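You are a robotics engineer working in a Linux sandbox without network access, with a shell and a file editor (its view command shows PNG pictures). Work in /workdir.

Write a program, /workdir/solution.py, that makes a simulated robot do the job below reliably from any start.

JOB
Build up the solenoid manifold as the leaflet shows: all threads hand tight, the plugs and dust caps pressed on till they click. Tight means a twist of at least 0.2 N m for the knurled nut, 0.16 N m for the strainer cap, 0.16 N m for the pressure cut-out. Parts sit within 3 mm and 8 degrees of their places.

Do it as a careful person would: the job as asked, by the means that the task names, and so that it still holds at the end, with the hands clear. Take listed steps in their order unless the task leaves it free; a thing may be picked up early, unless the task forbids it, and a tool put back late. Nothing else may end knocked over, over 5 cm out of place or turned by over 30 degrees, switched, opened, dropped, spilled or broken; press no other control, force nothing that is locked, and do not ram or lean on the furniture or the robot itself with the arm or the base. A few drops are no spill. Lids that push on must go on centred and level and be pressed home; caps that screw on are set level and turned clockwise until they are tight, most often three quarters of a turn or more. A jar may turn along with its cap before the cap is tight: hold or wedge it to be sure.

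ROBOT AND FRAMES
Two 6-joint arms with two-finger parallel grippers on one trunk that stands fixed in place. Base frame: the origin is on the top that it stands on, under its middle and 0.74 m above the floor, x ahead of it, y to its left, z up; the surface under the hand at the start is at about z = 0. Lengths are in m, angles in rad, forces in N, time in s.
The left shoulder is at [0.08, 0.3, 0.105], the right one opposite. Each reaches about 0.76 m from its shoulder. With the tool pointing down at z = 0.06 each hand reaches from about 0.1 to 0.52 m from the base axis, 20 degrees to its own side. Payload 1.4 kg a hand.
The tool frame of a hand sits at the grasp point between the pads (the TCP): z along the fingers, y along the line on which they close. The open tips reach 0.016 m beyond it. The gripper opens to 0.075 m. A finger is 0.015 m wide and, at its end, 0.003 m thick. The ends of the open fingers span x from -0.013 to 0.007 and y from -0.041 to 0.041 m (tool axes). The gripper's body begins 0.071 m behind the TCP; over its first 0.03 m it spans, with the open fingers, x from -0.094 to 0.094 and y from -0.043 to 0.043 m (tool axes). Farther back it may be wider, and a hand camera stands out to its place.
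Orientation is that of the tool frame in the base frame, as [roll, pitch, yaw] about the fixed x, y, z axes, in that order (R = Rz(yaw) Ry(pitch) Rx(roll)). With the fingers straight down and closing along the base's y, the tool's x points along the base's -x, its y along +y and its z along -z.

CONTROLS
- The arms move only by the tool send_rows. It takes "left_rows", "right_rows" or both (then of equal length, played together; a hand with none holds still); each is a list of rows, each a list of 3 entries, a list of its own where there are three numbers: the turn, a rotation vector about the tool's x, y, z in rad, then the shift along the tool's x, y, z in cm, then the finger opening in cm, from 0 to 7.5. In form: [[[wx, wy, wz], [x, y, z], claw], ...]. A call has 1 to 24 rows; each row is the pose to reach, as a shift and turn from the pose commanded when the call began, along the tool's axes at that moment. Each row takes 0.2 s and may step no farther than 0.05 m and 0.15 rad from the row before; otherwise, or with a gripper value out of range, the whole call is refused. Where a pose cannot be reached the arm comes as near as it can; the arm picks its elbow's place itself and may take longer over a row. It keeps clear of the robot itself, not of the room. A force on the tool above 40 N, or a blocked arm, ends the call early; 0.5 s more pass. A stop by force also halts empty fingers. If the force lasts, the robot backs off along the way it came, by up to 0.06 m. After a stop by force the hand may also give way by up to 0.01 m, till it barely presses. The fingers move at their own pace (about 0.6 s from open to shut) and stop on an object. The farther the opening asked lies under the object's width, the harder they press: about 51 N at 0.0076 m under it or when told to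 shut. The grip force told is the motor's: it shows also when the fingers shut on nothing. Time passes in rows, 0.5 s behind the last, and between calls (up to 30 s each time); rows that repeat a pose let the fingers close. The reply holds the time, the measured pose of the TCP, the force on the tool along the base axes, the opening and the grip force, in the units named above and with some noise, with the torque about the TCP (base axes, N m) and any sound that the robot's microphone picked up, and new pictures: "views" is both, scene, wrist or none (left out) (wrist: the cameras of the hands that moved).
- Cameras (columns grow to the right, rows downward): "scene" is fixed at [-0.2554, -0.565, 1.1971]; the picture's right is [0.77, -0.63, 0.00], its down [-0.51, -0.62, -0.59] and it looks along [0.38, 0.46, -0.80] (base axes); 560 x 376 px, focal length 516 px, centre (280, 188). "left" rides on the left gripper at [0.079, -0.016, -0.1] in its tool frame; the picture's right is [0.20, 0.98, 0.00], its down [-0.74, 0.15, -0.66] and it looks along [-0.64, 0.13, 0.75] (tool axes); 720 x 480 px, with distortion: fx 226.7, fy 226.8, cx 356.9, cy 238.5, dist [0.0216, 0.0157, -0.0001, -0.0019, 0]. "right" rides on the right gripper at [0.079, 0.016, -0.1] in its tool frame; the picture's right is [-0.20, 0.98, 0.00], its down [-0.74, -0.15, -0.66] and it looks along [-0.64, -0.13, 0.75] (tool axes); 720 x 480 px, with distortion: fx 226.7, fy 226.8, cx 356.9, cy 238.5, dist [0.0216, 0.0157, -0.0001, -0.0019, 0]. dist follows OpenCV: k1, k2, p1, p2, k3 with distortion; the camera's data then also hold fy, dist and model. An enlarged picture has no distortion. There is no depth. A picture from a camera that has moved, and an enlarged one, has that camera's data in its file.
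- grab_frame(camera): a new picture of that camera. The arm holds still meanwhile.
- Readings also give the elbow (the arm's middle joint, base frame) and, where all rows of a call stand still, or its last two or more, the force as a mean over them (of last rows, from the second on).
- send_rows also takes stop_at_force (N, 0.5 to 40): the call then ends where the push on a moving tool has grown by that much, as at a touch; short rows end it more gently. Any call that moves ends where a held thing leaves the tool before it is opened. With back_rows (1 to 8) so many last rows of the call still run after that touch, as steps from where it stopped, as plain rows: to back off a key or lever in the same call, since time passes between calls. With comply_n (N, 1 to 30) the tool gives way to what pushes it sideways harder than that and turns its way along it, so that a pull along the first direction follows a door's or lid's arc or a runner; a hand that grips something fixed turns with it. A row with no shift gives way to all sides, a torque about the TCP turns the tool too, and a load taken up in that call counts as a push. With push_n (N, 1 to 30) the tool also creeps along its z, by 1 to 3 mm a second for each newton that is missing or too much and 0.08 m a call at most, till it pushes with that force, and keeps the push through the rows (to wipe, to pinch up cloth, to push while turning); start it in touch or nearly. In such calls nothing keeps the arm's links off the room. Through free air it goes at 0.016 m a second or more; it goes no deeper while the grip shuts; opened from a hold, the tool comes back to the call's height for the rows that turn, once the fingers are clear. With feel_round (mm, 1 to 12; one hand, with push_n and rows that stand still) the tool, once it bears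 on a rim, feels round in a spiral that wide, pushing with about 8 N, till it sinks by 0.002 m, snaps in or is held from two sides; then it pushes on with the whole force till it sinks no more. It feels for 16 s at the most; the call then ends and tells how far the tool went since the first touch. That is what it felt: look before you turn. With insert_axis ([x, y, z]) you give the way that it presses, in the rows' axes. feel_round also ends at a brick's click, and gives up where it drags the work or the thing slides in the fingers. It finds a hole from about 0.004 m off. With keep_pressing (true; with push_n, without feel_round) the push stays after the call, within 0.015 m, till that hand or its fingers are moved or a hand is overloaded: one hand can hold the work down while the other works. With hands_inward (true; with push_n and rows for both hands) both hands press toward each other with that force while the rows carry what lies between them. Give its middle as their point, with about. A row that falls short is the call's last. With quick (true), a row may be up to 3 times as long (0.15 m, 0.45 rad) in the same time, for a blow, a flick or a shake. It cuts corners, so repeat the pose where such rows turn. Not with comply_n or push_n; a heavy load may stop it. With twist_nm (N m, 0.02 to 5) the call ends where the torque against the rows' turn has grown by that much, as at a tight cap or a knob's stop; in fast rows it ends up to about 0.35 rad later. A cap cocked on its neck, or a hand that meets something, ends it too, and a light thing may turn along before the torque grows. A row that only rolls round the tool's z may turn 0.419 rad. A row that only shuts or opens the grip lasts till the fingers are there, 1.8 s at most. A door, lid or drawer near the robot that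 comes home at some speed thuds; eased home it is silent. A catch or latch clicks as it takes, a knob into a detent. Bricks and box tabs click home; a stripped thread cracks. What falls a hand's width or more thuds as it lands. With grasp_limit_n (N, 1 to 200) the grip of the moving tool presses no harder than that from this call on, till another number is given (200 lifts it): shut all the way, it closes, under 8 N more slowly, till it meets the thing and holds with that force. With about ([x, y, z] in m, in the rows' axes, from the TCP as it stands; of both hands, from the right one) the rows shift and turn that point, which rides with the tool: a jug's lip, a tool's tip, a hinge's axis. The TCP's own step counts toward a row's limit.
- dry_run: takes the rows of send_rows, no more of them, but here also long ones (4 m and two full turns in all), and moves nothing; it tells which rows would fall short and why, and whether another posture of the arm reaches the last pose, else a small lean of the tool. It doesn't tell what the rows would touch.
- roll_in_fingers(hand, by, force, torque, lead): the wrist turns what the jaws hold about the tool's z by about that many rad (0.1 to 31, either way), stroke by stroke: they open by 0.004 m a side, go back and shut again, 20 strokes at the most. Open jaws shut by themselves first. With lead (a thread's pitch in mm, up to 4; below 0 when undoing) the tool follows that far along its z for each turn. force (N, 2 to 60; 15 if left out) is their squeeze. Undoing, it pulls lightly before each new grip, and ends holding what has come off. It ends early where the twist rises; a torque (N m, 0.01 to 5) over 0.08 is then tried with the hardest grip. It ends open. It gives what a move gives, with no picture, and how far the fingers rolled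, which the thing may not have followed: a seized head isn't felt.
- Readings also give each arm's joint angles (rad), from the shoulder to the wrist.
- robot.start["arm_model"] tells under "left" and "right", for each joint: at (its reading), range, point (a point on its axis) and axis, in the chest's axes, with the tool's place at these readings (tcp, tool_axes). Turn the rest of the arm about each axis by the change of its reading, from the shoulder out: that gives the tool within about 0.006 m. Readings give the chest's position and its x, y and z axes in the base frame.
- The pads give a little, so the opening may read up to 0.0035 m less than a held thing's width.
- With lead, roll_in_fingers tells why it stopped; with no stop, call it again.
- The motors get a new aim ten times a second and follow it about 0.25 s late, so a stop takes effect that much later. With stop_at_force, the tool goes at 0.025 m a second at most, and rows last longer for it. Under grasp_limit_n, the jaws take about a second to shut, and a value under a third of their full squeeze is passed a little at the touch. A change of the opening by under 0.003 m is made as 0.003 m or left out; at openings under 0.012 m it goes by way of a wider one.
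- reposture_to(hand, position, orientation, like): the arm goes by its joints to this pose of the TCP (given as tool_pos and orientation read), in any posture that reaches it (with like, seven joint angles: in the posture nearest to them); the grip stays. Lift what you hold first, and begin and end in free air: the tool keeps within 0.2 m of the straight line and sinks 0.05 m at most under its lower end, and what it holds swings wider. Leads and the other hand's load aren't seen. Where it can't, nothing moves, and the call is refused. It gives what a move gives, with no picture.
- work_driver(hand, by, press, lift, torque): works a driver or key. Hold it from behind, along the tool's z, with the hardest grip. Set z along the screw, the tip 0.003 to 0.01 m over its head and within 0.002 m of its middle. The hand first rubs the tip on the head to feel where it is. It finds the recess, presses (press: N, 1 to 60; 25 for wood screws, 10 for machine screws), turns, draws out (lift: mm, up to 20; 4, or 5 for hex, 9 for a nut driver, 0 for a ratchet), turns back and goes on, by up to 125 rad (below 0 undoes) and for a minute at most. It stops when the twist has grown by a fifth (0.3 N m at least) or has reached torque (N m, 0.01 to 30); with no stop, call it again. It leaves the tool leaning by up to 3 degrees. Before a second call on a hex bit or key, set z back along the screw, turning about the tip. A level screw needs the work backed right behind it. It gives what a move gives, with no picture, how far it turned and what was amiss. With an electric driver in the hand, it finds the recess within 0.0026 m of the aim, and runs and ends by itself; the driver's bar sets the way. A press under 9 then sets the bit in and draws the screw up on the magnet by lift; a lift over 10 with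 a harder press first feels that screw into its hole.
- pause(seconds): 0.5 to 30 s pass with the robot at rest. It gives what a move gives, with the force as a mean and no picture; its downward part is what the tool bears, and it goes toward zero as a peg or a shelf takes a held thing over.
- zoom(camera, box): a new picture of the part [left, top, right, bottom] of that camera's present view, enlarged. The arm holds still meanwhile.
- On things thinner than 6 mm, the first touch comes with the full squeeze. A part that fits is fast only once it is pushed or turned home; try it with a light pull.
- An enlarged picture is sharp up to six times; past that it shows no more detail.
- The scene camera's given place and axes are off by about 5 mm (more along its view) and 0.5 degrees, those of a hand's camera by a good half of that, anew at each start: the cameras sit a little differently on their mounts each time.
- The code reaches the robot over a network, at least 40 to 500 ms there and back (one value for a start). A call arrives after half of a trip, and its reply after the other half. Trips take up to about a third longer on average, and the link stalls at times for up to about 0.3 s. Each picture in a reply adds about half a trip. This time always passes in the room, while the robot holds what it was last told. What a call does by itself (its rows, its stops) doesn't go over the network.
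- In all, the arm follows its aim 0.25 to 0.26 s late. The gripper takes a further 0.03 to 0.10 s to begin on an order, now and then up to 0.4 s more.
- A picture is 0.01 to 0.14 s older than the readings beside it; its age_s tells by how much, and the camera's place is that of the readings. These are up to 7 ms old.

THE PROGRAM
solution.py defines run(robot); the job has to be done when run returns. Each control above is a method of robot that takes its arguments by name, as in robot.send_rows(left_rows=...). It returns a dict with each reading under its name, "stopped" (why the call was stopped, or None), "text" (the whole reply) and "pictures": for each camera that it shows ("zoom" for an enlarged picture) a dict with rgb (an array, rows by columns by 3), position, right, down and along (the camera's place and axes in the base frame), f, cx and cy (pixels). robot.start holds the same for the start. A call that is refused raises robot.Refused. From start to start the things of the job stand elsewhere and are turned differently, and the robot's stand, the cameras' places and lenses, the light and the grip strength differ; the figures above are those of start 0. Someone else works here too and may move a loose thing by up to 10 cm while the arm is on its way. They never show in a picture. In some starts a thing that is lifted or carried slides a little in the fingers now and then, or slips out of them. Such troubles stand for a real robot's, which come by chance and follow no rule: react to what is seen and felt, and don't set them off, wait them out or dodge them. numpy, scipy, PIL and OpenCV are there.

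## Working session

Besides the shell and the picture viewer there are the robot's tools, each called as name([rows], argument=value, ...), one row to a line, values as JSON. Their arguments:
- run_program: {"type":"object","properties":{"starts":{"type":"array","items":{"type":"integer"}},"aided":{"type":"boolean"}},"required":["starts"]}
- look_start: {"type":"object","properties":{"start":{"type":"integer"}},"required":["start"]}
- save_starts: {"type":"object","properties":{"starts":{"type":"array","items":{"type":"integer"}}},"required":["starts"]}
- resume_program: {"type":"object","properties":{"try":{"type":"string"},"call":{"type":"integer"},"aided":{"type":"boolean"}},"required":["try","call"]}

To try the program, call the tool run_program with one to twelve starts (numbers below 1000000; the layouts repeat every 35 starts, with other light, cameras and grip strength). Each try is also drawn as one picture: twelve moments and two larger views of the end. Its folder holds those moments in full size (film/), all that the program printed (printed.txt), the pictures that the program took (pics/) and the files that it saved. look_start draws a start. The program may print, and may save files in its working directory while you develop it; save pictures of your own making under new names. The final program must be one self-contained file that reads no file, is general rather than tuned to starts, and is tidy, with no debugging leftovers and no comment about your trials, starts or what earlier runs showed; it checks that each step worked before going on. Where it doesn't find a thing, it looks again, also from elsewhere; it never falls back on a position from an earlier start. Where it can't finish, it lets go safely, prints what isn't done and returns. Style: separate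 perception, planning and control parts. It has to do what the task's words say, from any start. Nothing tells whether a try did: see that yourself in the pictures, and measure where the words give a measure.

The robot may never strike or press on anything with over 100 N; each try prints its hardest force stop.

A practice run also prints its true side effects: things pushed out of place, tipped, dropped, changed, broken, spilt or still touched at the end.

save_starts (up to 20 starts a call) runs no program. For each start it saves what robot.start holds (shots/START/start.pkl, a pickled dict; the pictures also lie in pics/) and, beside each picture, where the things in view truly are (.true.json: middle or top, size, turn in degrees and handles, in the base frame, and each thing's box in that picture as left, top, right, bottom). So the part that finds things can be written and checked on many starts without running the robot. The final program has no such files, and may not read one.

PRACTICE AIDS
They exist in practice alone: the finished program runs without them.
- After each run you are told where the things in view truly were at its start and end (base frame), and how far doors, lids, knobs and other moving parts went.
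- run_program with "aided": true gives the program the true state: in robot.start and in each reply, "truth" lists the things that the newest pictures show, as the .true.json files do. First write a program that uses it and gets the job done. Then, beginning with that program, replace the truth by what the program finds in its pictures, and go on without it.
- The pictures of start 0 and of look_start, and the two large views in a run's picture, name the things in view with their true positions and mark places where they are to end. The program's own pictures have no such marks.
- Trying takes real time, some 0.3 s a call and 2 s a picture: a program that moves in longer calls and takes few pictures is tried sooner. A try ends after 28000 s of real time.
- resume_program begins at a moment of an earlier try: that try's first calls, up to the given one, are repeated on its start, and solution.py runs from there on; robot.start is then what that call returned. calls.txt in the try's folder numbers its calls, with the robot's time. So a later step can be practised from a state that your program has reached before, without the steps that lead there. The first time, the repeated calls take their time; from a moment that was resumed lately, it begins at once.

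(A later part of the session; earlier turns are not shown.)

```bash
cd /workdir; cat src/f_world.py src/g_finder.py
```

```text
# =====================================================================================================================
# Perception: what is known of the bench, and how pictures add to it
# =====================================================================================================================

SIDES = ("left", "right")
STOCK = [STRAINER, RED_CAP, BLUE_CAP, STRAINER_CAP, CUT_OUT, *[RING] * 3, BLUE_COIL, GREEN_COIL, RED_COIL, *[NUT] * 3,
         *[PLUG] * 3]
KINDS = list(dict.fromkeys(STOCK))


class Thing:
    """Something with a pose in the belief, relative to its parent: "bench", "manifold", a hand, or None if unknown."""

    def __init__(self, shape, kind=None):
        self.shape, self.kind, self.parent = shape, kind, None
        self.last_place = None


class World:
    """The robot's state and all things, as far as they have been found."""

    def __init__(self, start):
        self.belief = Belief()
        self.models = {side: ArmModel(self.belief, side, start) for side in SIDES}
        self.joints, self.gaps = {}, {}
        self.read(start)
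        self.scene_camera = View(start["pictures"]["scene"]).camera
        self.belief.put("scene", self.scene_camera, spread_of(np.array([5, 5, 10]) * MM, 0.5 * DEG, self.scene_camera))
        self.manifold, self.leaflet = Thing(MANIFOLD), Thing(LEAFLET)
        self.parts = [Thing(kind.shape, kind) for kind in STOCK]

    def read(self, reply):
        for side in SIDES:
            self.joints[side] = self.models[side].chain.joints_at(tool_reading(reply, side))
            self.gaps[side] = reply[side + "_grip_width"]

    def origin(self, parent):
        if parent in SIDES:
            return self.models[parent].tool(self.joints[parent])
        return self.pose(self.manifold) if parent == "manifold" else Uncertain(np.eye(4))

    def pose(self, thing):
        return self.origin(thing.parent) @ self.belief.pose(thing)

    def frame(self, thing):
        return self.pose(thing).frame

    def put(self, thing, parent, frame, spread):
        """Says where a thing is, relative to its parent."""
        thing.parent = parent
        self.belief.put(thing, frame, spread)

    def attach(self, part, side, intended):
        """Notes a grasp that was meant to hold a part at a pose in the hand; the pads centre and square it."""
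        deviation = self.origin(side).inverse() @ self.pose(part) @ Uncertain(inv(intended))
        free = np.array([1, 0, 1, 0, 1, 0])
        held = Uncertain(nudged(np.eye(4), free * difference(deviation.frame, np.eye(4))),
                         free[:, None] * deviation.slope) @ Uncertain(intended)
        part.parent = side
        self.belief.put(part, held.frame, grip_spread(held.frame, 0.7 * MM, 2 * DEG), held.slope)

    def lose(self, part):
        part.last_place, part.parent = self.frame(part)[:3, 3], None

    def held(self, side):
        return next((part for part in self.parts if part.parent == side), None)

    def missing(self):
        return [part for part in self.parts if part.parent is None]

    def standing(self, without=None):
        """The robot's parts that never move, without one side's pedestal if asked."""
        return [Body(MAST, np.eye(4)), *[Body(FOOT_PLATE, model.foot) for model in self.models.values()],
                *[Body(PEDESTAL, model.foot) for side, model in self.models.items() if side != without]]

    def arm_bodies(self, side, joints=None):
        model = self.models[side]
        links, tools = model.links((self.joints[side] if joints is None else joints)[None])
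        return [*[Body(shape, links[0, link]) for link, shape in LIMB_SHAPES.items()], Body(HAND, tools[0]),
                Body(finger_shape(round(self.gaps[side] / MM, 1)), tools[0])]

    def bodies(self, without=None):
        """How everything but the arms looks."""
        bodies = [Body(thing.shape, self.frame(thing)) for thing in (self.manifold, self.leaflet, *self.parts)
                  if thing.parent and thing is not without]
        if self.manifold.parent:
            bodies += [Body(shape, self.frame(self.manifold)) for shape in (HOLDER, BACKGROUND, FLOOR)]
        return bodies + self.standing()

    def obstacles(self, side, without=None, parked=False):
        """What an arm has to keep clear of, with the other arm where it is or where it parks."""
        bodies = [Body(part.kind.hull, self.frame(part)) for part in self.parts
                  if part.parent not in (None, side) and part is not without]
        if self.manifold.parent:
            bodies += [Body(shape, self.frame(self.manifold)) for shape in (MANIFOLD, HOLDER, BACKGROUND)]
            bodies.append(Body(LEAFLET_HULL, self.frame(self.leaflet)) if self.leaflet.parent else
                          Body(LEAFLET_ROOM, self.frame(self.manifold) @ LEAFLET_PLACE))
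        return bodies + self.standing(side) + self.arm_bodies(SIDES[side == "left"], PARKED if parked else None)


def model_error(view, frame, shape):
    """The covariance of the error that an imperfect model leaves in a fit: mostly along the line of sight."""
    offset = apply(frame, shape.middle) - frame[:3, 3]
    sight = frame[:3, 3] + offset - view.eye
    share, turn = (0.008, 0.8 * DEG) if shape.radius < 0.06 else (0.0015, 0.08 * DEG)
    across = 0.1 * MM + 0.2 / view.scale(view.eye + sight)
    return spread_of([across, across, across + share * np.linalg.norm(sight)], turn,
                     pose(turn=turn_between(Z, unit(sight))), offset)


def resting_spread(frame, kind, shift=30 * MM, turn=20 * DEG, flat=True):
    """The covariance of the pose of a part that rests on a level surface, or leans on something if not flat."""
    tilt = 0.3 * DEG if flat else 10 * DEG
    return spread_of([shift, shift, 0.3 * MM if flat else 3 * MM], [tilt, tilt, turn],
                     about=frame[:3, :3] @ kind.hull.middle)


def grip_spread(frame, shift, turn):
    """The covariance of the pose of a part in the hand, which can slide and swivel between the pads."""
    return spread_of([shift, 0.15 * MM, shift], [0.5 * DEG, turn, 0.5 * DEG], about=TIP / 2 * Z - frame[:3, 3])


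def resting_frames(kind, place, rests, pace=15):
    """The poses in which a part can rest at a place."""
    return [pose(place, yaw * DEG * Z) @ rest for rest in rests
            for yaw in ([0] if kind.turned and abs(rest[2, 2]) > 0.9 else range(0, 360, pace))]


class Eyes:
    """Takes pictures and brings what they show into the belief."""

    def __init__(self, robot, world):
        self.robot, self.world, self.belief = robot, world, world.belief
        self.lenses = {name: View(picture) for name, picture in robot.start["pictures"].items()}
        self.random = np.random.default_rng(0)

    def camera(self, name, joints=None):
        if name == "scene":
            return self.belief.pose("scene")
        return self.world.models[name].camera(self.world.joints[name] if joints is None else joints)

    def take(self, name, point=None, span=None):
        """A picture from a camera: all that it sees, or a span (m) about a point."""
        lens = self.lenses[name]
        lens.camera, centre, size = self.camera(name).frame, lens.size / 2, lens.size * 1.0
        if point is not None:
            size *= np.clip(span * lens.scale(point) / size[0], 1 / 6, 1)
            centre = np.clip(lens.project(point), size / 2, lens.size - size / 2)
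        box = [float(edge) for edge in (*(centre - size / 2), *(centre + size / 2))]
        return self.adopt(name, self.robot.zoom(camera=name, box=box)["pictures"]["zoom"])

    def adopt(self, name, picture):
        view = View(picture)
        view.name, view.joints = name, None
        if name == "scene":
            view.aim = inv(self.world.scene_camera) @ view.camera
        else:
            model = self.world.models[name]
            view.joints = self.world.joints[name]
            view.aim = inv(model.chain.forward(view.joints) @ model.mount) @ view.camera
            model.forget_slack(view.joints)
        self.refresh(view)
        view.weigh_wood(self.world.bodies(), self.lenses[name].wood)
        self.lenses[name].wood = 0.7 * self.lenses[name].wood + 0.3 * view.wood
        return view

    def viewpoint(self, view):
        return self.camera(view.name, view.joints) @ Uncertain(view.aim)

    def refresh(self, view):
        view.camera = self.viewpoint(view).frame
        view.robot = [body for side in SIDES for body in self.world.arm_bodies(side)
                      if side != view.name or body.shape not in (HAND, LIMB_SHAPES[4])]
        if view.name in SIDES:
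            view.robot.append(Body(PALM, self.world.origin(view.name).frame))

    def expectation(self, view, locate):
        """A function that gives a pose as it would appear if the view's camera were where it is now thought to be."""
        camera = Uncertain(view.camera)
        return lambda: camera @ (self.viewpoint(view).inverse() @ locate())

    def doubt(self, view, thing):
        """How far (m) from its expected place a thing may appear."""
        spread = self.belief.spread(self.expectation(view, lambda: self.world.pose(thing))())
        return 3 * np.sqrt(np.trace(spread[:3, :3]))

    def measure(self, view, shape, locate, others, least, starts=(None,), retries=0):
        """Fits a shape to the view near the pose that locate() gives, and takes that in if it fits well enough."""
        self.refresh(view)
        predict = self.expectation(view, locate)
        body = Body(shape, predict().frame)
        floor = model_error(view, body.frame, shape)
        spread = self.belief.spread(predict()) + floor
        reach = np.clip(2.5 * np.sqrt(np.trace(spread[:3, :3])) * view.scale(body.middle), 6, 50)
        fits = [fit(view, body, others, spread, reach if start is None else 10, start) for start in starts]
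        while retries and max(found.quality for found in fits) < least + 0.1:
            start = nudged(body.frame, np.linalg.cholesky(spread) @ self.random.normal(size=6))
            fits.append(fit(view, body, others, spread, reach, start))
            retries -= 1
        best = max(fits, key=lambda found: found.quality * min(found.count, 60))
        best = fit(view, body, others, spread, 6, best.frame)
        step = difference(best.frame, body.frame)
        surprise = step @ np.linalg.solve(spread, step)
        self.note(view, shape, best, step, surprise)
        if best.quality < least or best.count < 30 or surprise > 40:
            return False
        soften = np.linalg.inv(np.eye(6) + best.information @ floor)
        self.belief.observe(predict, best.frame, soften @ best.information, soften @ np.linalg.solve(spread, step))
        self.refresh(view)
        return True

    def note(self, *what):
        pass

    def measure_thing(self, view, thing, least=0.4, **options):
        return self.measure(view, thing.shape, lambda: self.world.pose(thing), self.world.bodies(thing), least, **options)

    def measure_fingers(self, view):
        """Learns how a hand's camera sits from the fingers in its picture."""
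        shape, side = finger_shape(round(self.world.gaps[view.name] / MM, 1)), view.name
        self.refresh(view)
        return self.measure(view, shape, lambda: self.world.origin(side), [], 0.45, retries=5)

    def find_manifold(self, view):
        """Looks for the manifold anywhere that it can stand before the robot."""
        matches = []
        for y in (-0.2, 0, 0.2):
            frames = [pose((0.35, y, 0), yaw * DEG * Z) for yaw in range(-120, -59, 5)]
            if view.inside(view.project(frames[0][:3, 3]), -40):
                matches += match(view, MANIFOLD, frames, self.world.bodies(), 0.13)[:2]
        for found in sorted(matches, key=lambda found: -found.gain)[:3]:
            self.world.put(self.world.manifold, "bench", found.frame, spread_of([0.03, 0.03, 0], [0, 0, 6 * DEG]))
            if self.measure_thing(view, self.world.manifold, 0.45, starts=[None, found.frame], retries=4):
                return True
            self.world.manifold.parent = None
        return False

    def find_leaflet(self, view):
        world = self.world
        world.put(world.leaflet, "manifold", LEAFLET_PLACE, spread_of([60 * MM, 15 * MM, 4 * MM], [DEG, 0, 3 * DEG]))
        frame = world.frame(world.leaflet)
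        starts = [frame @ pose((x * MM, y * MM, 0)) for x in range(-90, 91, 30) for y in (-10, 10)]
        if not self.measure_thing(view, world.leaflet, 0.5, starts=starts):
            world.leaflet.parent = None
        return world.leaflet.parent is not None
# =====================================================================================================================
# Perception: finding the parts
# =====================================================================================================================

CELL = 3 * MM
GRID = np.stack(np.meshgrid(np.arange(-0.15, 0.8, CELL), np.arange(-0.9, 0.9, CELL), indexing="ij"), -1)
GRID = np.dstack([GRID, np.full(GRID.shape[:2], 12 * MM)])

Sighting = collections.namedtuple("Sighting", "kind frame gain quality shown")


class Finder:
    """Tells which part lies where, and keeps track of how much of the bench has been looked at."""

    def __init__(self, eyes):
        self.eyes, self.world = eyes, eyes.world
        self.unseen = np.ones(GRID.shape[:2], bool)

    def restart(self):
        """Marks the whole bench as not yet looked at, except where no part can lie."""
        points = GRID.reshape(-1, 3)
        frame = self.world.frame(self.world.manifold)
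        local = apply(inv(frame), points)
        free = clearances(self.world.standing(), points, np.zeros(len(points)), 0.01) > 0.005
        self.unseen = (free & (np.abs(local[:, :2] - (0, -0.03)) < (0.65, 0.35)).all(1)).reshape(GRID.shape[:2])

    def floor_at(self, place):
        """The height of what a part at this place would rest on: the bench, the manifold's plate or the holder."""
        frame = self.world.frame(self.world.manifold)
        local = apply(inv(frame), place)
        tops = [solid.middle[2] + solid.half[2] for solid in (MANIFOLD.solids[0], HOLDER.solids[0])
                if (np.abs(local - solid.middle) < solid.half)[:2].all()]
        return max(tops, default=0.0)

    def blots(self, view):
        """Places in a view whose colour nothing known explains, each with the colours that are found there."""
        pixels = view.project(GRID)
        distance = np.linalg.norm(GRID - view.eye, axis=-1)
        inside = view.inside(pixels) & ((GRID - view.eye) @ view.camera[:3, 2] > 0.03)
        behind, depth = np.full(inside.shape, ANY), np.zeros(inside.shape)
        depth[inside], behind[inside], _ = cast([*self.world.bodies(), *view.robot], view.eye, view.rays(pixels[inside]))
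        suits = np.zeros((ANY + 1, *inside.shape), np.float32)
        suits[:, inside] = view.suits(slice(None), pixels[inside])
        known = np.max([suits[c] * cv2.dilate(np.uint8(behind == c), np.ones((3, 3))) for c in np.unique(behind)], axis=0)
        clear = inside & (depth > distance - 0.01) & (view.f / distance > 450)
        self.unseen &= ~cv2.erode(np.uint8(clear), np.ones((5, 5))).astype(bool)
        colours = sorted({kind.colour for kind in KINDS})
        maps = np.array([cv2.GaussianBlur(suits[c] * (1 - known), (0, 0), 6 * MM / CELL) for c in colours])
        strength = maps.max(0)
        peaks = np.argwhere((strength == cv2.dilate(strength, np.ones((9, 9)))) & (strength > 0.15) & (depth > distance - 0.05))
        peaks = sorted(map(tuple, peaks), key=lambda peak: -strength[peak])
        return [(GRID[peak], [c for c, level in zip(colours, maps) if level[peak] > 0.4 * strength[peak]]) for peak in peaks]

    def identify(self, view, place, kinds, reach, without=None):
        """The part that best explains the picture near a place."""
        others, sightings = self.world.bodies(without), []
        for kind in kinds:
            level = self.floor_at(place)
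            for rest in kind.rests:
                centre = view.on_plane(view.project(place), level + apply(rest, kind.hull.middle)[2])[0]
                frames = resting_frames(kind, (*centre[:2], level), [rest])
                found = match(view, kind.shape, frames, others, reach)[0]
                sightings.append(Sighting(kind, found.frame, found.gain * (1 if rest is kind.rests[0] else 0.9),
                                          found.quality, found.shown))
        return max(sightings, key=lambda found: found.gain * found.quality)

    def register(self, view, part, sighting):
        """Takes a sighting as a part's pose if the part's edges bear it out."""
        self.world.put(part, "bench", sighting.frame, resting_spread(sighting.frame, part.kind))
        if not self.eyes.measure_thing(view, part, 0.3, starts=[sighting.frame]):
            part.parent = None
        return part.parent is not None

    def detect(self, view):
        """Looks for the missing parts in a view."""
        for place, colours in self.blots(view)[:20]:
            wanted = {part.kind.colour for part in self.world.missing()}
            taken = [body.middle for body in self.world.bodies() if body.shape.radius < 0.06]
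            if not wanted.intersection(colours) or any(np.linalg.norm(middle - place) < 0.015 for middle in taken):
                continue
            found = self.identify(view, place, [kind for kind in KINDS if kind.colour in colours], 0.018)
            part = next((part for part in self.world.missing() if part.kind is found.kind), None)
            self.eyes.remark(view, place, found)
            if part and found.quality > 0.55 and found.shown > 0.6 and found.gain > 100:
                self.register(view, part, found)

    def confirm(self, view, part):
        """Finds a part on the bench again near where it is thought to be."""
        middle = apply(self.world.frame(part), part.shape.middle)
        found = self.identify(view, middle, [part.kind], np.clip(self.eyes.doubt(view, part), 0.012, 0.03), part)
        self.eyes.remark(view, middle, found)
        if found.quality < 0.5 or found.shown < 0.4 or found.gain < 80:
            return False
        return self.eyes.measure_thing(view, part, 0.45, starts=[None, found.frame]) or self.register(view, part, found)

    def confirm_held(self, view, part):
        """Measures how a part sits in the hand, also if it has slid there."""
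        if self.eyes.measure_thing(view, part, 0.55):
            return True
        frame = self.world.belief.values[part]
        self.world.put(part, part.parent, frame, grip_spread(frame, 4 * MM, 8 * DEG))
        return self.eyes.measure_thing(view, part, 0.45, retries=8)
```

```bash
cd /workdir; cat src/h_planning.py src/i_control.py
```

```text
# =====================================================================================================================
# Planning: free paths, places to look from, and the grasps and stopovers that bring a part to its seat
# =====================================================================================================================

FOLDED = np.array([0, -0.1, 1.6, 1.3, np.pi / 2, 0])
PARKED = FOLDED + [-1.0, 0, 0, 0, 0, 0]
SWEEP = np.array([0.45, 0.45, 0.4, 0.28, 0.22, 0.14])  # The most that any part of the hand moves per radian of a joint.
HOVER = 45 * MM


class Space:
    """The room in which one arm moves, with its hand at an opening and perhaps a part in it."""

    def __init__(self, world, side, gap, without=None, parked=False):
        self.model, self.obstacles = world.models[side], world.obstacles(side, without, parked)
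        self.gap, self.load = gap, np.zeros((0, 4))
        if held := world.held(side):
            corners = apply(world.belief.values[held], held.kind.hull.corners)
            self.load = np.c_[corners, np.full(len(corners), 1 * MM)]
        spread = world.belief.spread(self.model.tool(world.joints[side]))
        self.margin = 0.02 + min(0.03, 2 * np.sqrt(np.trace(spread[:3, :3])))

    def distances(self, joints, gap, loaded, most):
        """For rows of joint readings, how near the arm comes to the bench and how near to anything else."""
        links, tools = self.model.links(joints)
        hand = np.r_[hand_beads(round(gap / MM), self.model.camera_y), self.load[:len(self.load) * loaded]]
        groups = [(tools, hand), *[(links[:, link], spheres) for link, spheres in LIMB_BEADS.items()]]
        centres = np.concatenate([spheres[:, :3] @ frames[:, :3, :3].transpose(0, 2, 1) + frames[:, None, :3, 3]
                                  for frames, spheres in groups], axis=1)
        radii = np.concatenate([spheres[:, 3] for _, spheres in groups])
        apart = clearances(self.obstacles, centres.reshape(-1, 3), np.tile(radii, len(joints)), most)
        apart = apart.reshape(len(joints), -1).min(1)
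        for link, (start, end, radius) in ((0, ((0, 0, 0), (0, 0, 100), 48)), (1, LIMBS[1][0])):
            local = (centres[:, :len(hand)] - links[:, link, None, :3, 3]) @ links[:, link, :3, :3] / MM
            own = (np.linalg.norm(local - np.clip(local, start, end), axis=2) - radius) * MM - hand[:, 3]
            apart = np.minimum(apart, own.min(1))
        return (centres[..., 2] - radii).min(1), apart

    def clearance(self, joints):
        return np.minimum(*self.distances(np.atleast_2d(joints), self.gap, True, self.margin + 0.02))

    @staticmethod
    def along(path, pace):
        """Postures along a path of joint waypoints, at most a pace (m) apart, and how far along each lies."""
        lengths = np.r_[0, np.cumsum(np.linalg.norm(np.diff(path, axis=0) * SWEEP, axis=1))]
        marks = np.linspace(0, lengths[-1], 2 + int(lengths[-1] / pace))
        return np.array([np.interp(marks, lengths, column) for column in np.transpose(path)]).T, marks

    def passable(self, path, ends):
        """Whether a path keeps a clearance that grows with the distance from its two ends."""
        for pace in (0.06, 0.008):
            joints, marks = self.along(path, pace)
            needed = np.minimum(ends[0] + 0.12 * marks, ends[1] + 0.12 * (marks[-1] - marks)) - 2 * MM
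            if (self.clearance(joints) < np.minimum(needed, self.margin)).any():
                return False
        return True

    def exits(self, joints):
        """Ways out of a posture into the open: straight up, toward the folded posture, or both."""
        tool = self.model.links(joints[None])[1][0]
        lifted, room = self.model.inverse(np.array([shifted(tool, height * Z) for height in (0.025, 0.05, 0.08)]))
        for way in ([joints, *lifted[:count]] for count in range(4) if (room[:count] > 0.01).all()):
            folded = np.r_[way[-1][0], FOLDED[1:5], way[-1][5]]
            yield way
            yield from ([*way, way[-1] + share * (folded - way[-1])] for share in (0.25, 0.5, 1))

    def route(self, start, goal):
        """A free path of joint waypoints, or None."""
        ends = self.clearance(np.array([start, goal]))
        paths = [np.array([*out, *back[::-1]]) for out in self.exits(start) for back in list(self.exits(goal))]
        paths.sort(key=lambda path: self.along(path, 1)[1][-1] + 0.01 * len(path))
        random, limits = np.random.default_rng(0), self.model.chain.limits
        for attempt in range(300):
            path = paths[attempt % len(paths)].copy()
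            if attempt >= min(len(paths), 120):
                path = paths[random.integers(len(paths))].copy()
                path[1:-1] += random.normal(size=path[1:-1].shape) * random.uniform(0.02, 0.25)
                path[1:-1] = np.clip(path[1:-1], limits[:, 0] + 0.05, limits[:, 1] - 0.05)
            if self.passable(path, ends):
                return path
        return None


def looking_poses(point, distances, pitches=(-30, -15, 0, 15, 30, 45)):
    """Tool poses that have a point a little beyond the finger tips, where the hand's camera sees it."""
    return np.array([pose(point, rot(yaw * DEG * Z) @ rot(pitch * DEG * Y) @ TOOL_DOWN) @ pose(-distance * Z)
                     for yaw in range(0, 360, 15) for pitch in pitches for distance in distances])


def viewpoints(world, side, point, distances, near, without=None):
    """Postures from which a hand's camera has a free and steep view of a point, the nearest to a posture first."""
    space, model = Space(world, side, world.gaps[side], parked=True), world.models[side]
    tools = looking_poses(point, distances)
    joints, room = model.inverse(tools)
    eyes = (tools @ model.mount)[:, :3, 3]
    steepness = unit(eyes - point)[:, 2]
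    costs = np.linalg.norm((joints - near) * SWEEP, axis=1) + 0.3 * np.maximum(0.8 - steepness, 0)
    bodies = [*world.bodies(without), *world.arm_bodies(SIDES[side == "left"], PARKED)]
    for k in np.argsort(costs):
        if room[k] > 0.04 and steepness[k] > 0.55 and space.clearance(joints[k])[0] > space.margin - 0.01:
            if cast(bodies, eyes[k], unit(point - eyes[k])[None])[0][0] > np.linalg.norm(point - eyes[k]) - 0.015:
                yield joints[k]


Station = collections.namedtuple("Station", "frame lift cost seated")
Hold = collections.namedtuple("Hold", "side tool width opening station cost")


class Router:
    """Finds the cheapest chain of pick-ups and set-downs, by either arm, that ends with a part at a station."""

    MOVE = 2.5  # The cost of moving the part once.
    CONTENT = 0.5  # How much worse than hoped a hold may be before others are looked into.

    def __init__(self, world, part, refused=()):
        self.world, self.part, self.kind, self.refused = world, part, part.kind, refused
        self.spaces = [Space(world, side, WIDEST, without=part, parked=True) for side in SIDES]
        self.grasps = list(part.kind.grasps)
        if part.parent in SIDES:
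            self.grasps.append(Grasp(inv(world.belief.values[part]), world.gaps[part.parent], 0))
        self.here = Station(world.frame(part), HOVER, 0, False)
        self.frames = np.array([grasp.frame for grasp in self.grasps])
        self.stations, self.costs, self.holds = [], np.zeros((0, 2, len(self.grasps))), {}

    def hopeful_costs(self, station, arm, grasps):
        """By grasps and spins: the tool poses at a station, and their costs if nothing is in the way."""
        tools = station.frame @ self.kind.spins @ self.frames[grasps, None]
        costs, model = np.full(tools.shape[:2], np.inf), self.spaces[arm].model
        level = (np.abs(tools[..., 2, 1]) < 0.3) & (tools[..., 2, 2] < -0.45)
        hand = hand_beads(40, model.camera_y)
        level[level] = (tools[level][:, 2, :3] @ hand[:, :3].T - hand[:, 3]).min(1) + tools[level][:, 2, 3] > 0.5 * MM
        if level.any():
            tilt = np.arccos(-tools[level][:, 2, 2].clip(-1, 1))
            joints, room = model.inverse(tools[level])
            room = np.minimum(room, model.inverse(pose(station.lift * Z) @ tools[level])[1])
            way = np.linalg.norm((joints - self.world.joints[model.side]) * SWEEP, axis=1)
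            costs[level] = (np.where(room > 0.015, 0.02 / np.abs(room), np.inf) + 0.1 * np.abs(joints[:, 5])
                            + (tilt / ((20 if station.seated else 60) * DEG)) ** 2 + 30 * tools[level][:, 2, 1] ** 2
                            + np.minimum(way, 0.3) * (3 if station is self.here else 0.5))
        return tools, costs + np.array([self.grasps[k].cost for k in grasps])[:, None]

    def add(self, stations):
        every = np.arange(len(self.grasps))
        self.stations += stations
        self.costs = np.r_[self.costs, [[self.hopeful_costs(station, arm, every)[1].min(1) for arm in range(2)]
                                        for station in stations]]

    def check(self, index, arm, grasp):
        """The best hold with a grasp at a station, now with regard to what is in the way."""
        station, space, width = self.stations[index], self.spaces[arm], self.grasps[grasp].width
        tools, costs = (values[0] for values in self.hopeful_costs(station, arm, [grasp]))
        best = Hold(SIDES[arm], None, width, WIDEST, station, np.inf)
        for spin in np.argsort(costs):
            if costs[spin] >= best.cost:
                break
            tool = tools[spin]
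            if any(side == best.side and np.linalg.norm(difference(tool, other) * [1, 1, 1, 0.05, 0.05, 0.05]) < 0.015
                   for side, other in self.refused):
                continue
            joints = space.model.inverse(np.array([shifted(tool, height * Z)
                                                   for height in np.linspace(0, station.lift, 5)]))[0]
            for play in (4 * MM,) if station.seated else (9 * MM, 5 * MM, 3 * MM):
                opening = min(width + 2 * play, WIDEST)
                above, apart = (values.min() for values in space.distances(joints, opening, False, 0.012))
                fingers = hand_beads(round(opening / MM), space.model.camera_y)
                own = clearances([Body(self.kind.hull, station.frame)], apply(tool, fingers[:, :3]), fingers[:, 3], 0.01)
                if above < 0.5 * MM or own.min() < 0:
                    break
                cost = costs[spin] + 3 * (1 - min(apart, play + 2 * MM, 10 * MM) / (10 * MM)) ** 2 + 0.6 * MM / above
                if apart > 0.5 * MM and cost < best.cost:
                    best = best._replace(tool=tool, opening=opening, cost=cost)
                if apart > play:
                    break
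        return best

    def cheapest(self, goals):
        """The cheapest chain by the present costs, as (station, arm, grasp) for each pick-up and set-down."""
        arrive = np.full(len(self.stations), np.inf)
        carry = np.full(self.costs.shape[1:], np.inf)
        extra = np.array([station.cost for station in self.stations])
        if self.part.parent in SIDES:
            carry[SIDES.index(self.part.parent), -1] = 0
        else:
            arrive[0] = 0
        layers, best = [], (np.inf, [])
        for _ in range(5):
            taken = None
            if np.isfinite(arrive).any():
                totals = arrive[:, None, None] + self.costs + self.MOVE
                carry, taken = totals.min(0), totals.argmin(0)
            totals = (carry + self.costs).reshape(len(arrive), -1)
            arrive = totals.min(1) + extra
            layers.append((taken, totals.argmin(1)))
            station = goals[arrive[goals].argmin()]
            if arrive[station] < best[0]:
                best = (arrive[station], [])
                for taken, brought in layers[::-1]:
                    hold = divmod(brought[station], len(self.grasps))
                    best[1].insert(0, (station, *hold))
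                    if taken is not None:
                        station = taken[hold]
                        best[1].insert(0, (station, *hold))
            arrive[[0, *goals]] = np.inf
            if np.isinf(arrive).all():
                break
        return best

    def solve(self, goals):
        """Checks only what lies on the cheapest chain, until that chain holds."""
        while True:
            cost, chain = self.cheapest(goals)
            unchecked = [link for link in chain if link not in self.holds]
            if not unchecked:
                return cost, [self.holds[link] for link in chain]
            for link in unchecked:
                self.holds[link] = self.check(*link)
                self.costs[link] = max(self.holds[link].cost - self.CONTENT, self.costs[link] - 0.2)
                if np.isinf(self.costs[link]):
                    break

    def stopovers(self, toward):
        """Stations on the free bench."""
        world, here = self.world, self.here.frame[:3, 3]
        spots = GRID[::7, ::7].reshape(-1, 3)
        reach = np.min([np.linalg.norm(spots[:, :2] - model.chain.base, axis=1) for model in world.models.values()], axis=0)
        spots = spots[(reach > 0.16) & (reach < 0.42) & (spots[:, 0] > 0.07) & (np.abs(spots[:, 1]) < 0.55)]
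        free = clearances(self.spaces[0].obstacles, spots, np.zeros(len(spots)), 0.12) - self.kind.hull.radius
        costs = 0.012 / np.maximum(free, 1e-4) + np.linalg.norm(spots - here, axis=1) + np.linalg.norm(spots - toward, axis=1)
        chosen = []
        for k in np.argsort(costs):
            apart = 0.045 if abs(spots[k, 1]) < 0.08 else 0.08
            if free[k] > 0.015 and all(np.linalg.norm(spots[k] - spots[other]) > apart for other in chosen):
                chosen.append(k)
        chosen = sorted(chosen, key=lambda k: costs[k] - 0.5 * (abs(spots[k, 1]) < 0.08))[:14]
        return [Station(frame, HOVER, costs[k], False) for k in chosen
                for frame in resting_frames(self.kind, spots[k] * (1, 1, 0), self.kind.rests, 30)]

    def plan(self, goal=None):
        """The holds that bring the part to a goal, or to any free place on the bench; empty if there are none."""
        self.add([self.here, *([goal] if goal else [])])
        if goal:
            cost, holds = self.solve([1])
            if cost < 2 * self.MOVE + 2 - self.MOVE * (self.part.parent in SIDES):
                return holds
        self.add(self.stopovers((goal or self.here).frame[:3, 3]))
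        return self.solve([1] if goal else list(range(1, len(self.stations))))[1]
# =====================================================================================================================
# Control: moving one arm
# =====================================================================================================================


class Trouble(Exception):
    """Something went otherwise than planned."""


class Arm:
    """Moves an arm in true poses, making up for its errors and for the friction that holds its joints back."""

    LAG = np.array([4.5, 4.5, 4.5, 7, 4.5, 4.5]) * 1e-3

    def __init__(self, robot, world, side):
        self.robot, self.world, self.side, self.model = robot, world, side, world.models[side]
        self.command, self.sense, self.opening = self.joints, np.zeros(6), WIDEST

    @property
    def joints(self):
        return self.world.joints[self.side]

    @property
    def tool(self):
        return self.model.tool(self.joints).frame

    @property
    def gap(self):
        return self.world.gaps[self.side]

    def joints_for(self, tools):
        joints, room = self.model.inverse(np.reshape(tools, (-1, 4, 4)))
        if room.min() < 0.003:
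            raise Trouble("a pose is out of reach")
        return joints

    def send(self, commands, **options):
        """Plays rows of joint commands; gives the reply. A stop that was not asked for is trouble."""
        chain = self.model.chain
        commands = np.clip(commands, chain.limits[:, 0] + 0.002, chain.limits[:, 1] - 0.002)
        for rows in np.array_split(commands, 1 + (len(commands) - 1) // 23):
            steps = inv(chain.forward(self.command)) @ chain.forward(rows)
            entries = [[rotvec(step).tolist(), (100 * step[:3, 3]).tolist(), 100 * float(self.opening)] for step in steps]
            reply = self.robot.send_rows(**{self.side + "_rows": entries}, **options)
            self.world.read(reply)
            self.command, short = rows[-1], "out of reach" in reply["text"]
            if reply["stopped"] or short or "push_n" in options:
                self.command, self.sense = self.joints, np.zeros(6)
            if reply["stopped"] or short:
                if options.keys().isdisjoint({"stop_at_force", "twist_nm", "push_n"}):
                    raise Trouble(reply["stopped"] or "the arm fell short")
                break
        return reply

    def rows_along(self, postures, paces):
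        """Picks rows from close postures so that each step is allowed and moves the hand by about its pace (m)."""
        tools = self.model.chain.forward(postures)
        shifts = np.linalg.norm(np.diff(tools[:, :3, 3], axis=0), axis=1)
        turns = Rotation.from_matrix(tools[1:, :3, :3] @ tools[:-1, :3, :3].transpose(0, 2, 1)).magnitude()
        efforts = np.max([shifts / 0.042, turns / 0.13, (shifts + 0.1 * turns) / paces], axis=0)
        efforts = np.r_[0, np.cumsum(efforts + 1e-9)]
        marks = np.linspace(0, efforts[-1], 2 + int(efforts[-1]))[1:]
        return np.array([np.interp(marks, efforts, column) for column in postures.T]).T

    def travel(self, goal, opening=None):
        """Goes to a posture along a free path, the slower the nearer it comes to anything."""
        wide = self.gap if opening is None else max(self.gap, opening)
        space = Space(self.world, self.side, wide)
        path = space.route(self.joints, goal)
        if path is None:
            raise Trouble("there is no free way")
        postures, marks = space.along(path, 0.004)
        last = goal - postures[np.searchsorted(marks, marks[-1] - 0.03)]
        sense = np.where(np.abs(last) > self.LAG, np.sign(last), 0)
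        room = np.interp(marks, marks[::4], space.clearance(postures[::4]))
        postures += np.linspace(self.command - self.joints, sense * self.LAG, len(postures))
        self.opening, self.sense = self.opening if opening is None else opening, sense
        self.send(self.rows_along(postures, np.clip(1.5 * room[1:], 0.012, 0.07)))

    def glide(self, tool, pace=0.012, rests=0, **options):
        """Moves the tool along a straight line to a true pose."""
        start = self.tool
        way = difference(tool, start)
        postures = self.joints_for([nudged(start, share * way) for share in np.linspace(0, 1, 12)[1:]])
        change = postures[-1] - self.joints
        moving = np.abs(change) * SWEEP > 0.2 * MM
        sense = np.where(moving, np.sign(change), self.sense)
        lead = self.command - self.joints + 0.75 * self.LAG * (sense - self.sense)
        self.sense = sense
        rows = self.rows_along(np.r_[[self.command], np.where(moving, postures, self.joints) + lead], pace)
        return self.send(np.r_[rows, rows[[-1] * rests]], **options)

    def settle(self, tool, within, pace=0.012):
        """Glides to a true pose and corrects until the tool is there to within a distance (m)."""
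        for _ in range(4):
            self.glide(tool, pace)
            miss = difference(tool, self.tool)
            if np.linalg.norm(miss * [1, 1, 0.6, 0.04, 0.04, 0.02]) < within:
                break

    def stay(self, rows=1, **options):
        return self.send(self.command[None].repeat(rows, 0), **options)

    def grip(self, force):
        self.opening = 0
        return self.stay(2, grasp_limit_n=force)

    def release(self, opening):
        self.opening = min(opening, WIDEST)
        return self.stay(1)
```

```bash
cd /workdir; cat src/j_job.py dev/logging_layer.py dev/exp1.py dev/lib2.py dev/ba1.py tools/mont.py
```

```text
# =====================================================================================================================
# The job
# =====================================================================================================================

# A part's place on the manifold, the height of its foot where it first meets its seat, and how it goes on.
Step = collections.namedtuple("Step", "kind place mouth method")
STEPS = [Step(STRAINER, (HOUSING, 0, 58), 86, "slide"),
         Step(RED_CAP, (HOUSING, STUB, 52), 65.5, "press"), Step(BLUE_CAP, (NIPPLE, STUB, 52), 65.5, "press"),
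         Step(STRAINER_CAP, (HOUSING, 0, 73), 86, "screw"), Step(CUT_OUT, (NIPPLE, 0, 63), 74, "screw"),
         *[Step(RING, (x, 0, 49), 105.5, "slide") for x in POSTS],
         *[Step(kind, (x, 0, 56), 105.5, "slide") for kind, x in zip((BLUE_COIL, GREEN_COIL, RED_COIL), POSTS)],
         *[Step(NUT, (x, 0, 96), 105.5, "screw") for x in POSTS],
         *[Step(PLUG, (x, -39, 66.4), 77, "press") for x in POSTS]]


class Job:
    def __init__(self, robot):
        self.robot, self.world = robot, World(robot.start)
        self.eyes = Eyes(robot, self.world)
        self.finder = Finder(self.eyes)
        self.arms = {side: Arm(robot, self.world, side) for side in SIDES}

    def park(self, side):
        if np.abs(self.arms[side].joints - PARKED).max() > 0.1:
            self.arms[side].travel(PARKED)

    def arm(self, side):
        """An arm to work with, once the other is out of its way."""
        self.park(SIDES[side == "left"])
        return self.arms[side]

    def look_from_near(self, side, point, distances, near, without=None):
        """Brings a hand's camera to where it sees a point; tells whether there is such a place."""
        arm = self.arm(side)
        for joints in itertools.islice(viewpoints(self.world, side, point, distances, near, without), 4):
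            with contextlib.suppress(Trouble):
                arm.travel(joints)
                return True
        return False

    def calibrate(self, side):
        world, eyes = self.world, self.eyes
        for x, distances, roll in ((0, (0.2, 0.25, 0.3), 0), (-0.06, (0.1, 0.15, 0.2, 0.3), 1.2),
                                   (0.06, (0.1, 0.15, 0.2, 0.3), -1.2)):
            point = apply(world.frame(world.manifold), (x, 0, 0.04))
            near = np.r_[self.arms[side].joints[0], FOLDED[1:5], roll]
            if self.look_from_near(side, point, distances, near, world.manifold):
                view = eyes.take(side)
                eyes.measure_fingers(view)
                eyes.measure_thing(view, world.manifold, retries=10)

    def survey(self):
        for row, column in itertools.product(range(3), repeat=2):
            size = self.eyes.lenses["scene"].size / 3
            box = [float(edge) for edge in (*(size * (column, row)), *(size * (column + 1, row + 1)))]
            self.finder.detect(self.eyes.adopt("scene", self.robot.zoom(camera="scene", box=box)["pictures"]["zoom"]))

    def prepare(self):
        world, eyes = self.world, self.eyes
        view = eyes.adopt("scene", self.robot.start["pictures"]["scene"])
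        eyes.find_manifold(view) and eyes.find_leaflet(view)
        for side in SIDES:
            self.park(side)
        view = eyes.take("scene")
        world.leaflet.parent or eyes.find_leaflet(view)
        eyes.measure_thing(eyes.take("scene", world.frame(world.manifold)[:3, 3], 0.5), world.manifold)
        for side in SIDES:
            self.calibrate(side)
            self.park(side)
        self.finder.restart()
        self.survey()

    def seat(self, step):
        return self.world.frame(self.world.manifold) @ pose(np.array(step.place) * MM)

    def inspect(self, part, hold):
        """Looks at a part on the bench from close by, with the hand that is to take it."""
        arm, middle = self.arm(hold.side), apply(self.world.frame(part), part.shape.middle)
        hover = arm.joints_for(shifted(hold.tool, HOVER * Z))[0]
        if hold.tool[2, 0] > -0.3:
            arm.travel(hover, max(hold.opening, min(hold.width + 0.03, WIDEST)))
        else:
            self.look_from_near(hold.side, middle, (0.06, 0.09), hover, part)
        if not self.finder.confirm(self.eyes.take(hold.side, middle, 0.14), part):
            raise Trouble(f"the {part.kind.name} is not where it was")

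    def pick(self, part, hold):
        arm, intended = self.arm(hold.side), inv(hold.tool) @ hold.station.frame
        hover = shifted(hold.tool, HOVER * Z)
        if np.linalg.norm((arm.joints_for(hover)[0] - arm.joints) * SWEEP) > 0.02:
            arm.travel(arm.joints_for(hover)[0], hold.opening)
            self.eyes.measure_thing(self.eyes.take(hold.side, apply(self.world.frame(part), part.shape.middle), 0.14), part)
        tool = self.world.frame(part) @ inv(intended)
        arm.opening = hold.opening
        arm.settle(shifted(tool, 0.7 * HOVER * Z), 1.5 * MM)
        arm.settle(tool, 1.2 * MM)
        arm.grip(part.kind.squeeze)
        if abs(arm.gap - hold.width + 1 * MM) > 4 * MM:
            arm.release(hold.opening)
            arm.glide(hover)
            raise Trouble(f"the {part.kind.name} was not gripped well")
        self.world.attach(part, hold.side, intended)
        arm.glide(shifted(arm.tool, HOVER * Z))

    def carry(self, part, hold):
        """Takes a held part to above a station and measures how it sits in the hand."""
        arm = self.arm(hold.side)
        arm.travel(arm.joints_for(shifted(hold.tool, hold.station.lift * Z))[0])
        if hold.station.seated:
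            self.eyes.measure_thing(self.eyes.take(hold.side), self.world.manifold)
        view = self.eyes.take(hold.side, apply(self.world.frame(part), part.shape.middle), 0.14)
        if not self.finder.confirm_held(view, part):
            print("held part not confirmed")
        return arm

    def set_down(self, part, hold):
        spun = hold.tool @ self.world.belief.values[part]
        arm = self.carry(part, hold)
        tool = spun @ inv(self.world.belief.values[part])
        arm.settle(shifted(tool, 5 * MM * Z), 1.2 * MM)
        arm.glide(shifted(tool, -0.5 * MM * Z), 0.003)
        arm.release(hold.opening)
        self.world.put(part, "bench", hold.station.frame, resting_spread(hold.station.frame, part.kind, 3 * MM, 5 * DEG))
        arm.glide(shifted(arm.tool, HOVER * Z))

    def fit_on(self, part, hold, step):
        spin = inv(hold.station.frame) @ hold.tool @ self.world.belief.values[part]
        arm = self.carry(part, hold)
        tool = self.seat(step) @ spin @ inv(self.world.belief.values[part])
        travel = (step.mouth - step.place[2]) * MM
        arm.settle(shifted(tool, (travel + 3 * MM) * Z), 0.5 * MM, 0.004)
        self.experiment(arm, part, step, tool, travel)
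        arm.release(hold.opening)
        self.world.put(part, "manifold", pose(np.array(step.place) * MM), spread_of([1 * MM, 1 * MM, 8 * MM], 2 * DEG))
        arm.glide(shifted(tool, hold.station.lift * Z))
        self.eyes.measure_thing(self.eyes.take(hold.side), self.world.manifold)
        self.eyes.measure_thing(self.eyes.take(hold.side, apply(self.world.frame(part), part.shape.middle), 0.14), part, retries=6)
        print("seated", part.kind.name, (self.world.belief.values[part][:3, 3] / MM).round(1))

    def do(self, step):
        world = self.world
        goal = Station(self.seat(step), (step.mouth - step.place[2] + 10) * MM, 0, True)
        part = min((part for part in world.parts if part.kind is step.kind and part.parent == "bench"),
                   key=lambda part: np.linalg.norm(world.frame(part)[:3, 3] - goal.frame[:3, 3]))
        while part.parent != "manifold":
            holds = Router(world, part).plan(goal._replace(frame=self.seat(step)))
            if not holds:
                raise Trouble("no plan")
            if part.parent == "bench":
                self.inspect(part, holds[0])
                self.pick(part, Router(world, part).plan(goal._replace(frame=self.seat(step)))[0])
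            elif holds[0].station.seated:
                self.fit_on(part, holds[0], step)
            else:
                self.set_down(part, holds[0])

# ---- development logging ----
import pickle, time, traceback, builtins, os
np.set_printoptions(precision=4, suppress=True, linewidth=200)
_LOG = open("log.txt", "w", buffering=1)
_REC = []
def say(*a): _LOG.write(" ".join(str(x) for x in a) + "\n")
def print(*a, **k): say("##", *a); builtins.print(*a, **k)
def mmdeg(d): return " ".join("%.1f" % a for a in np.r_[d[:3] / MM, d[3:] / DEG])
def name_of(shape):
    return next((k.name for k in KINDS if k.shape is shape), "manifold" if shape is MANIFOLD else "leaflet" if shape is LEAFLET else "fingers")
class Spy:
    def __init__(s, robot): s.r, s.start, s.n, s.clock, s.truth = robot, robot.start, 0, 0, {}
    def __getattr__(s, name):
        f = getattr(s.r, name)
        if name == "Refused": return f
        def call(**kw):
            r = f(**kw); s.n += 1; s.clock = r.get("clock", s.clock)
            _REC.append((name, kw, {k: v for k, v in r.items() if k != "pictures"},
                         {c: {k: v for k, v in p.items() if k != "rgb"} for c, p in (r.get("pictures") or {}).items()}))
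            side = "left" if "left_rows" in kw or kw.get("hand") == "left" else "right"
            if name not in ("zoom", "grab_frame", "dry_run"):
                extra = [l for l in r["text"].split("\n") if l.strip() and not l.lstrip().startswith(("left_", "right_", "clock", "chest"))]
                say("[%d %.0fs]" % (s.n, s.clock), name[:4], side[0], len(kw.get(side + "_rows", [])), {k: v for k, v in kw.items() if "rows" not in k} or "",
                    "gap %.1f" % (r[side + "_grip_width"] * 1000), "g", r[side + "_finger_force"], "F", r[side + "_contact_force"], "T", r[side + "_torque"], r["stopped"] or "", " / ".join(extra)[:400])
            else: say("[%d]" % s.n, name, kw.get("camera"))
            return r
        return call
def _note(self, view, shape, best, step, surprise):
    say("    fit", view.name, name_of(shape), "q%.2f n%d s%.1f |" % (best.quality, best.count, surprise), mmdeg(step))
    _FITS.append(dict(call=view.call, camera=view.camera, wood=view.wood, shape=name_of(shape), frame=best.frame, quality=best.quality, surprise=surprise, joints=view.joints, name=view.name,
        information=best.information, gaps=dict(self.world.gaps), all_joints=dict(self.world.joints), tools={s: self.world.origin(s).frame for s in SIDES},
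        things=[(name_of(t.shape), t.parent, self.world.frame(t)) for t in (self.world.manifold, self.world.leaflet, *self.world.parts) if t.parent]))
_FITS = []
Eyes.note = _note
Eyes.remark = lambda self, view, place, f: say("    cand", (place[:2] * 1000).round(), f.kind.name, "up", f.frame[2, :3].round() + 0, "g%.0f q%.2f sh%.2f" % (f.gain, f.quality, f.shown))
def _wrap(cls, name, before=None, after=None):
    f = getattr(cls, name)
    def g(self, *a, **k):
        if before: before(self, *a, **k)
        t = time.process_time(); r = f(self, *a, **k)
        if after: after(self, r, time.process_time() - t, *a, **k)
        return r
    setattr(cls, name, g)
_wrap(Eyes, "adopt", after=lambda self, r, t, *a, **k: setattr(r, "call", self.robot.n))
_wrap(Arm, "glide", after=lambda self, r, t, tool, *a, **k: say("    miss", mmdeg(difference(self.tool, tool))))
_wrap(Arm, "travel", after=lambda self, r, t, goal, *a, **k: say("    arrive", ((self.joints - goal) * 1000).round(), self.sense, "cpu %.1f" % t))
_wrap(Router, "plan", after=lambda self, H, t, *a, **k: say("  plan", self.kind.name, "cpu %.1f" % t, " | ".join("%s(%.3f %.3f) t%d o%.0f c%.1f" % (h.side[0], *h.tool[:2, 3], np.arccos(-h.tool[2, 2].clip(-1, 1)) / DEG * np.sign(h.tool[2, 0]), (h.opening - h.width) * 500, h.cost) for h in H)))
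for _n in ("inspect", "pick", "set_down", "fit_on"):
    _wrap(Job, _n, before=lambda self, part, *a, _n=_n, **k: say("==", _n, part.kind.name, (self.world.frame(part)[:3, 3] * 1000).round(1)))
def dump(job):
    say("cpu total", time.process_time())
    for t in (job.world.manifold, *job.world.parts):
        if t.parent: say("thing", name_of(t.shape), t.parent, (apply(job.world.frame(t), t.kind.hull.middle if t.kind else (0, 0, 0)) * 1000).round(1), (rotvec(job.world.frame(t)) / DEG).round(1))
    pickle.dump(dict(start=job.robot.start, calls=_REC, fits=_FITS), open("rec.pkl", "wb"))

def experiment(self, arm, part, step, tool, travel):
    self.eyes.take(arm.side, apply(self.world.frame(part), part.shape.middle), 0.1)
    h = lambda: say("    height over seat", mmdeg(difference(arm.tool, tool)))
    axis = (arm.tool[:3, :3].T @ -Z).tolist()
    if step.method == "slide":
        arm.glide(shifted(tool, (travel - 6 * MM) * Z), 0.004, stop_at_force=8); h()
        arm.glide(shifted(tool, 2 * MM * Z), 0.005, stop_at_force=8); h()
    elif step.method == "press":
        arm.stay(10, push_n=25, feel_round=3, insert_axis=axis); h()
    else:
        arm.stay(6, push_n=5); h()
        r = self.robot.roll_in_fingers(hand=arm.side, by=15, force=15, torque=0.3, lead=1.5)
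        self.world.read(r); arm.command = arm.joints; arm.opening = arm.gap; h()
    self.eyes.take(arm.side, apply(self.world.frame(part), part.shape.middle), 0.1)
Job.experiment = experiment
def run(robot):
    job = Job(Spy(robot))
    try:
        job.prepare()
        print("missing", [p.kind.name for p in job.world.missing()])
        for step in STEPS:
            try: job.do(step)
            except Exception:
                print(traceback.format_exc()[-300:]); say(traceback.format_exc())
                if any(job.world.held(s) for s in SIDES): break
    except Exception: print(traceback.format_exc())
    dump(job)
import sys,pickle,time,json,glob,os
sys.path.insert(0,'/workdir/tools')
from mont import mont
for _f in ['src/head.py']+sorted(glob.glob('src/[a-z]_*.py',root_dir='/workdir')): exec(compile(open('/workdir/'+_f).read(),_f,'exec'))
exec(open('/workdir/dev/ba1.py').read())
np.set_printoptions(precision=4,suppress=True,linewidth=170)
def tool_pose(r,s): return pose(r[s+'_tool_pos'],Rotation.from_euler('xyz',r[s+'_orientation']).as_matrix())
def show(p): return 'dict('+', '.join('%s=%.2f'%kv for kv in p.items())+')'
G=lambda p:type('g',(),p)
def overlay(view,bodies,scale=1.0,others=(),box=None,gain=1):
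    im=cv2.resize(cv2.convertScaleAbs(view.rgb,alpha=gain),None,fx=scale,fy=scale,interpolation=cv2.INTER_CUBIC)
    for k,b in enumerate(bodies):
        o=Outline(view,b,[c for c in bodies if c is not b]+list(others),2000)
        for u in o.pixels:
            x,y=np.round((u+.5)*scale-.5).astype(int); im[y,x]=(0,255,255) if k%2==0 else (255,0,255)
    if box is not None: im=im[max(0,int(box[1]*scale)):int(box[3]*scale),max(0,int(box[0]*scale)):int(box[2]*scale)]
    return im
def bundle(obs,build,params,psig,frames,sched=(8,6,4,3,3,3),verbose=True):
    """obs: list of (view, key for build, index into frames, others); frames: list of [frame in view's world, prior frame, cov]; build(params,key)->solids"""
    free=list(psig);p0=dict(params);n=len(free);N=n+6*len(frames)
    for reach in sched:
        cache={};rows=[]
        for v,key,fi,others in obs:
            if key not in cache:
                B=build(params,key);D=[]
                for k in free:
                    q=dict(params);q[k]+=0.02;D.append((np.concatenate([s.corners for s in build(q,key)])-Shape(B).corners)/0.02)
                cache[key]=(Shape(B),np.array(D))
            S,D=cache[key];T=frames[fi][0]
            o=Outline(v,Body(S,T),others,1500)
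            if len(o.points)<3: continue
            off,w=o.offsets(reach);Jb=o.gradient(T)
            st=np.r_[0,np.cumsum([len(s.corners) for s in S.solids])];eye=apply(inv(T),v.eye)
            E=np.concatenate([s.edges[s.outline(eye)]+st[k] for k,s in enumerate(S.solids) if s.sharp])
            a,b=S.corners[E[:,0]],S.corners[E[:,1]];d=b-a
            lam=np.clip(((o.points[:,None]-a)*d).sum(2)/((d*d).sum(1)+1e-16),0,1);e=np.linalg.norm(a+lam[...,None]*d-o.points[:,None],axis=2).argmin(1);lam=lam[np.arange(len(e)),e][:,None]
            Jp=((D[:,E[e,0]]*(1-lam)+D[:,E[e,1]]*lam)*(Jb[:,:3]@T[:3,:3])).sum(2).T if n else np.zeros((len(e),0))
            rows.append((np.c_[Jp,Jb],np.r_[np.arange(n),n+6*fi+np.arange(6)],off,w))
        x=np.zeros(N)
        for it in range(5):
            H=np.zeros((N,N));g=np.zeros(N)
            for i,k in enumerate(free): H[i,i]=psig[k]**-2;g[i]=-(params[k]-p0[k])*H[i,i]
            for i,(T,T0,C) in enumerate(frames):
                s=slice(n+6*i,n+6*i+6);H[s,s]=np.linalg.inv(C);g[s]=-H[s,s]@difference(T,T0)
            for J,ix,off,w in rows:
                W=0.3*w/(1+((off-J@x[ix])/max(0.8,reach/3))**2)**2
                H[np.ix_(ix,ix)]+=J.T@(J*W[:,None]);g[ix]+=J.T@(W*off)
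            x=np.linalg.solve(H,g)
        for i,k in enumerate(free): params[k]+=x[i]
        for i,f in enumerate(frames): f[0]=nudged(f[0],x[n+6*i:n+6*i+6])
        r=np.concatenate([off-J@x[ix] for J,ix,off,w in rows]);w=np.concatenate([a[3] for a in rows])
        if verbose: print('reach',reach,'n',len(r),'inl',(w*(np.abs(r)<1)).mean().round(3),'med',np.median(np.abs(r)).round(2))
    return dict(zip(free,np.sqrt(np.diag(np.linalg.inv(H)))[:n].round(2)))
import sys
from PIL import Image
def mont(files,out,cols=3,w=None):
    ims=[Image.open(f).convert('RGB') if isinstance(f,str) else Image.fromarray(f) for f in files]
    if w: ims=[m.resize((w,int(m.height*w/m.width)),Image.LANCZOS) for m in ims]
    cw=max(m.width for m in ims); ch=max(m.height for m in ims)
    rows=(len(ims)+cols-1)//cols
    W=Image.new('RGB',(cw*cols,ch*rows))
    for i,m in enumerate(ims): W.paste(m,((i%cols)*cw,(i//cols)*ch))
    W.save(out)
if __name__=='__main__':
    mont(sys.argv[4:],sys.argv[1],int(sys.argv[2]),int(sys.argv[3]) or None)
```

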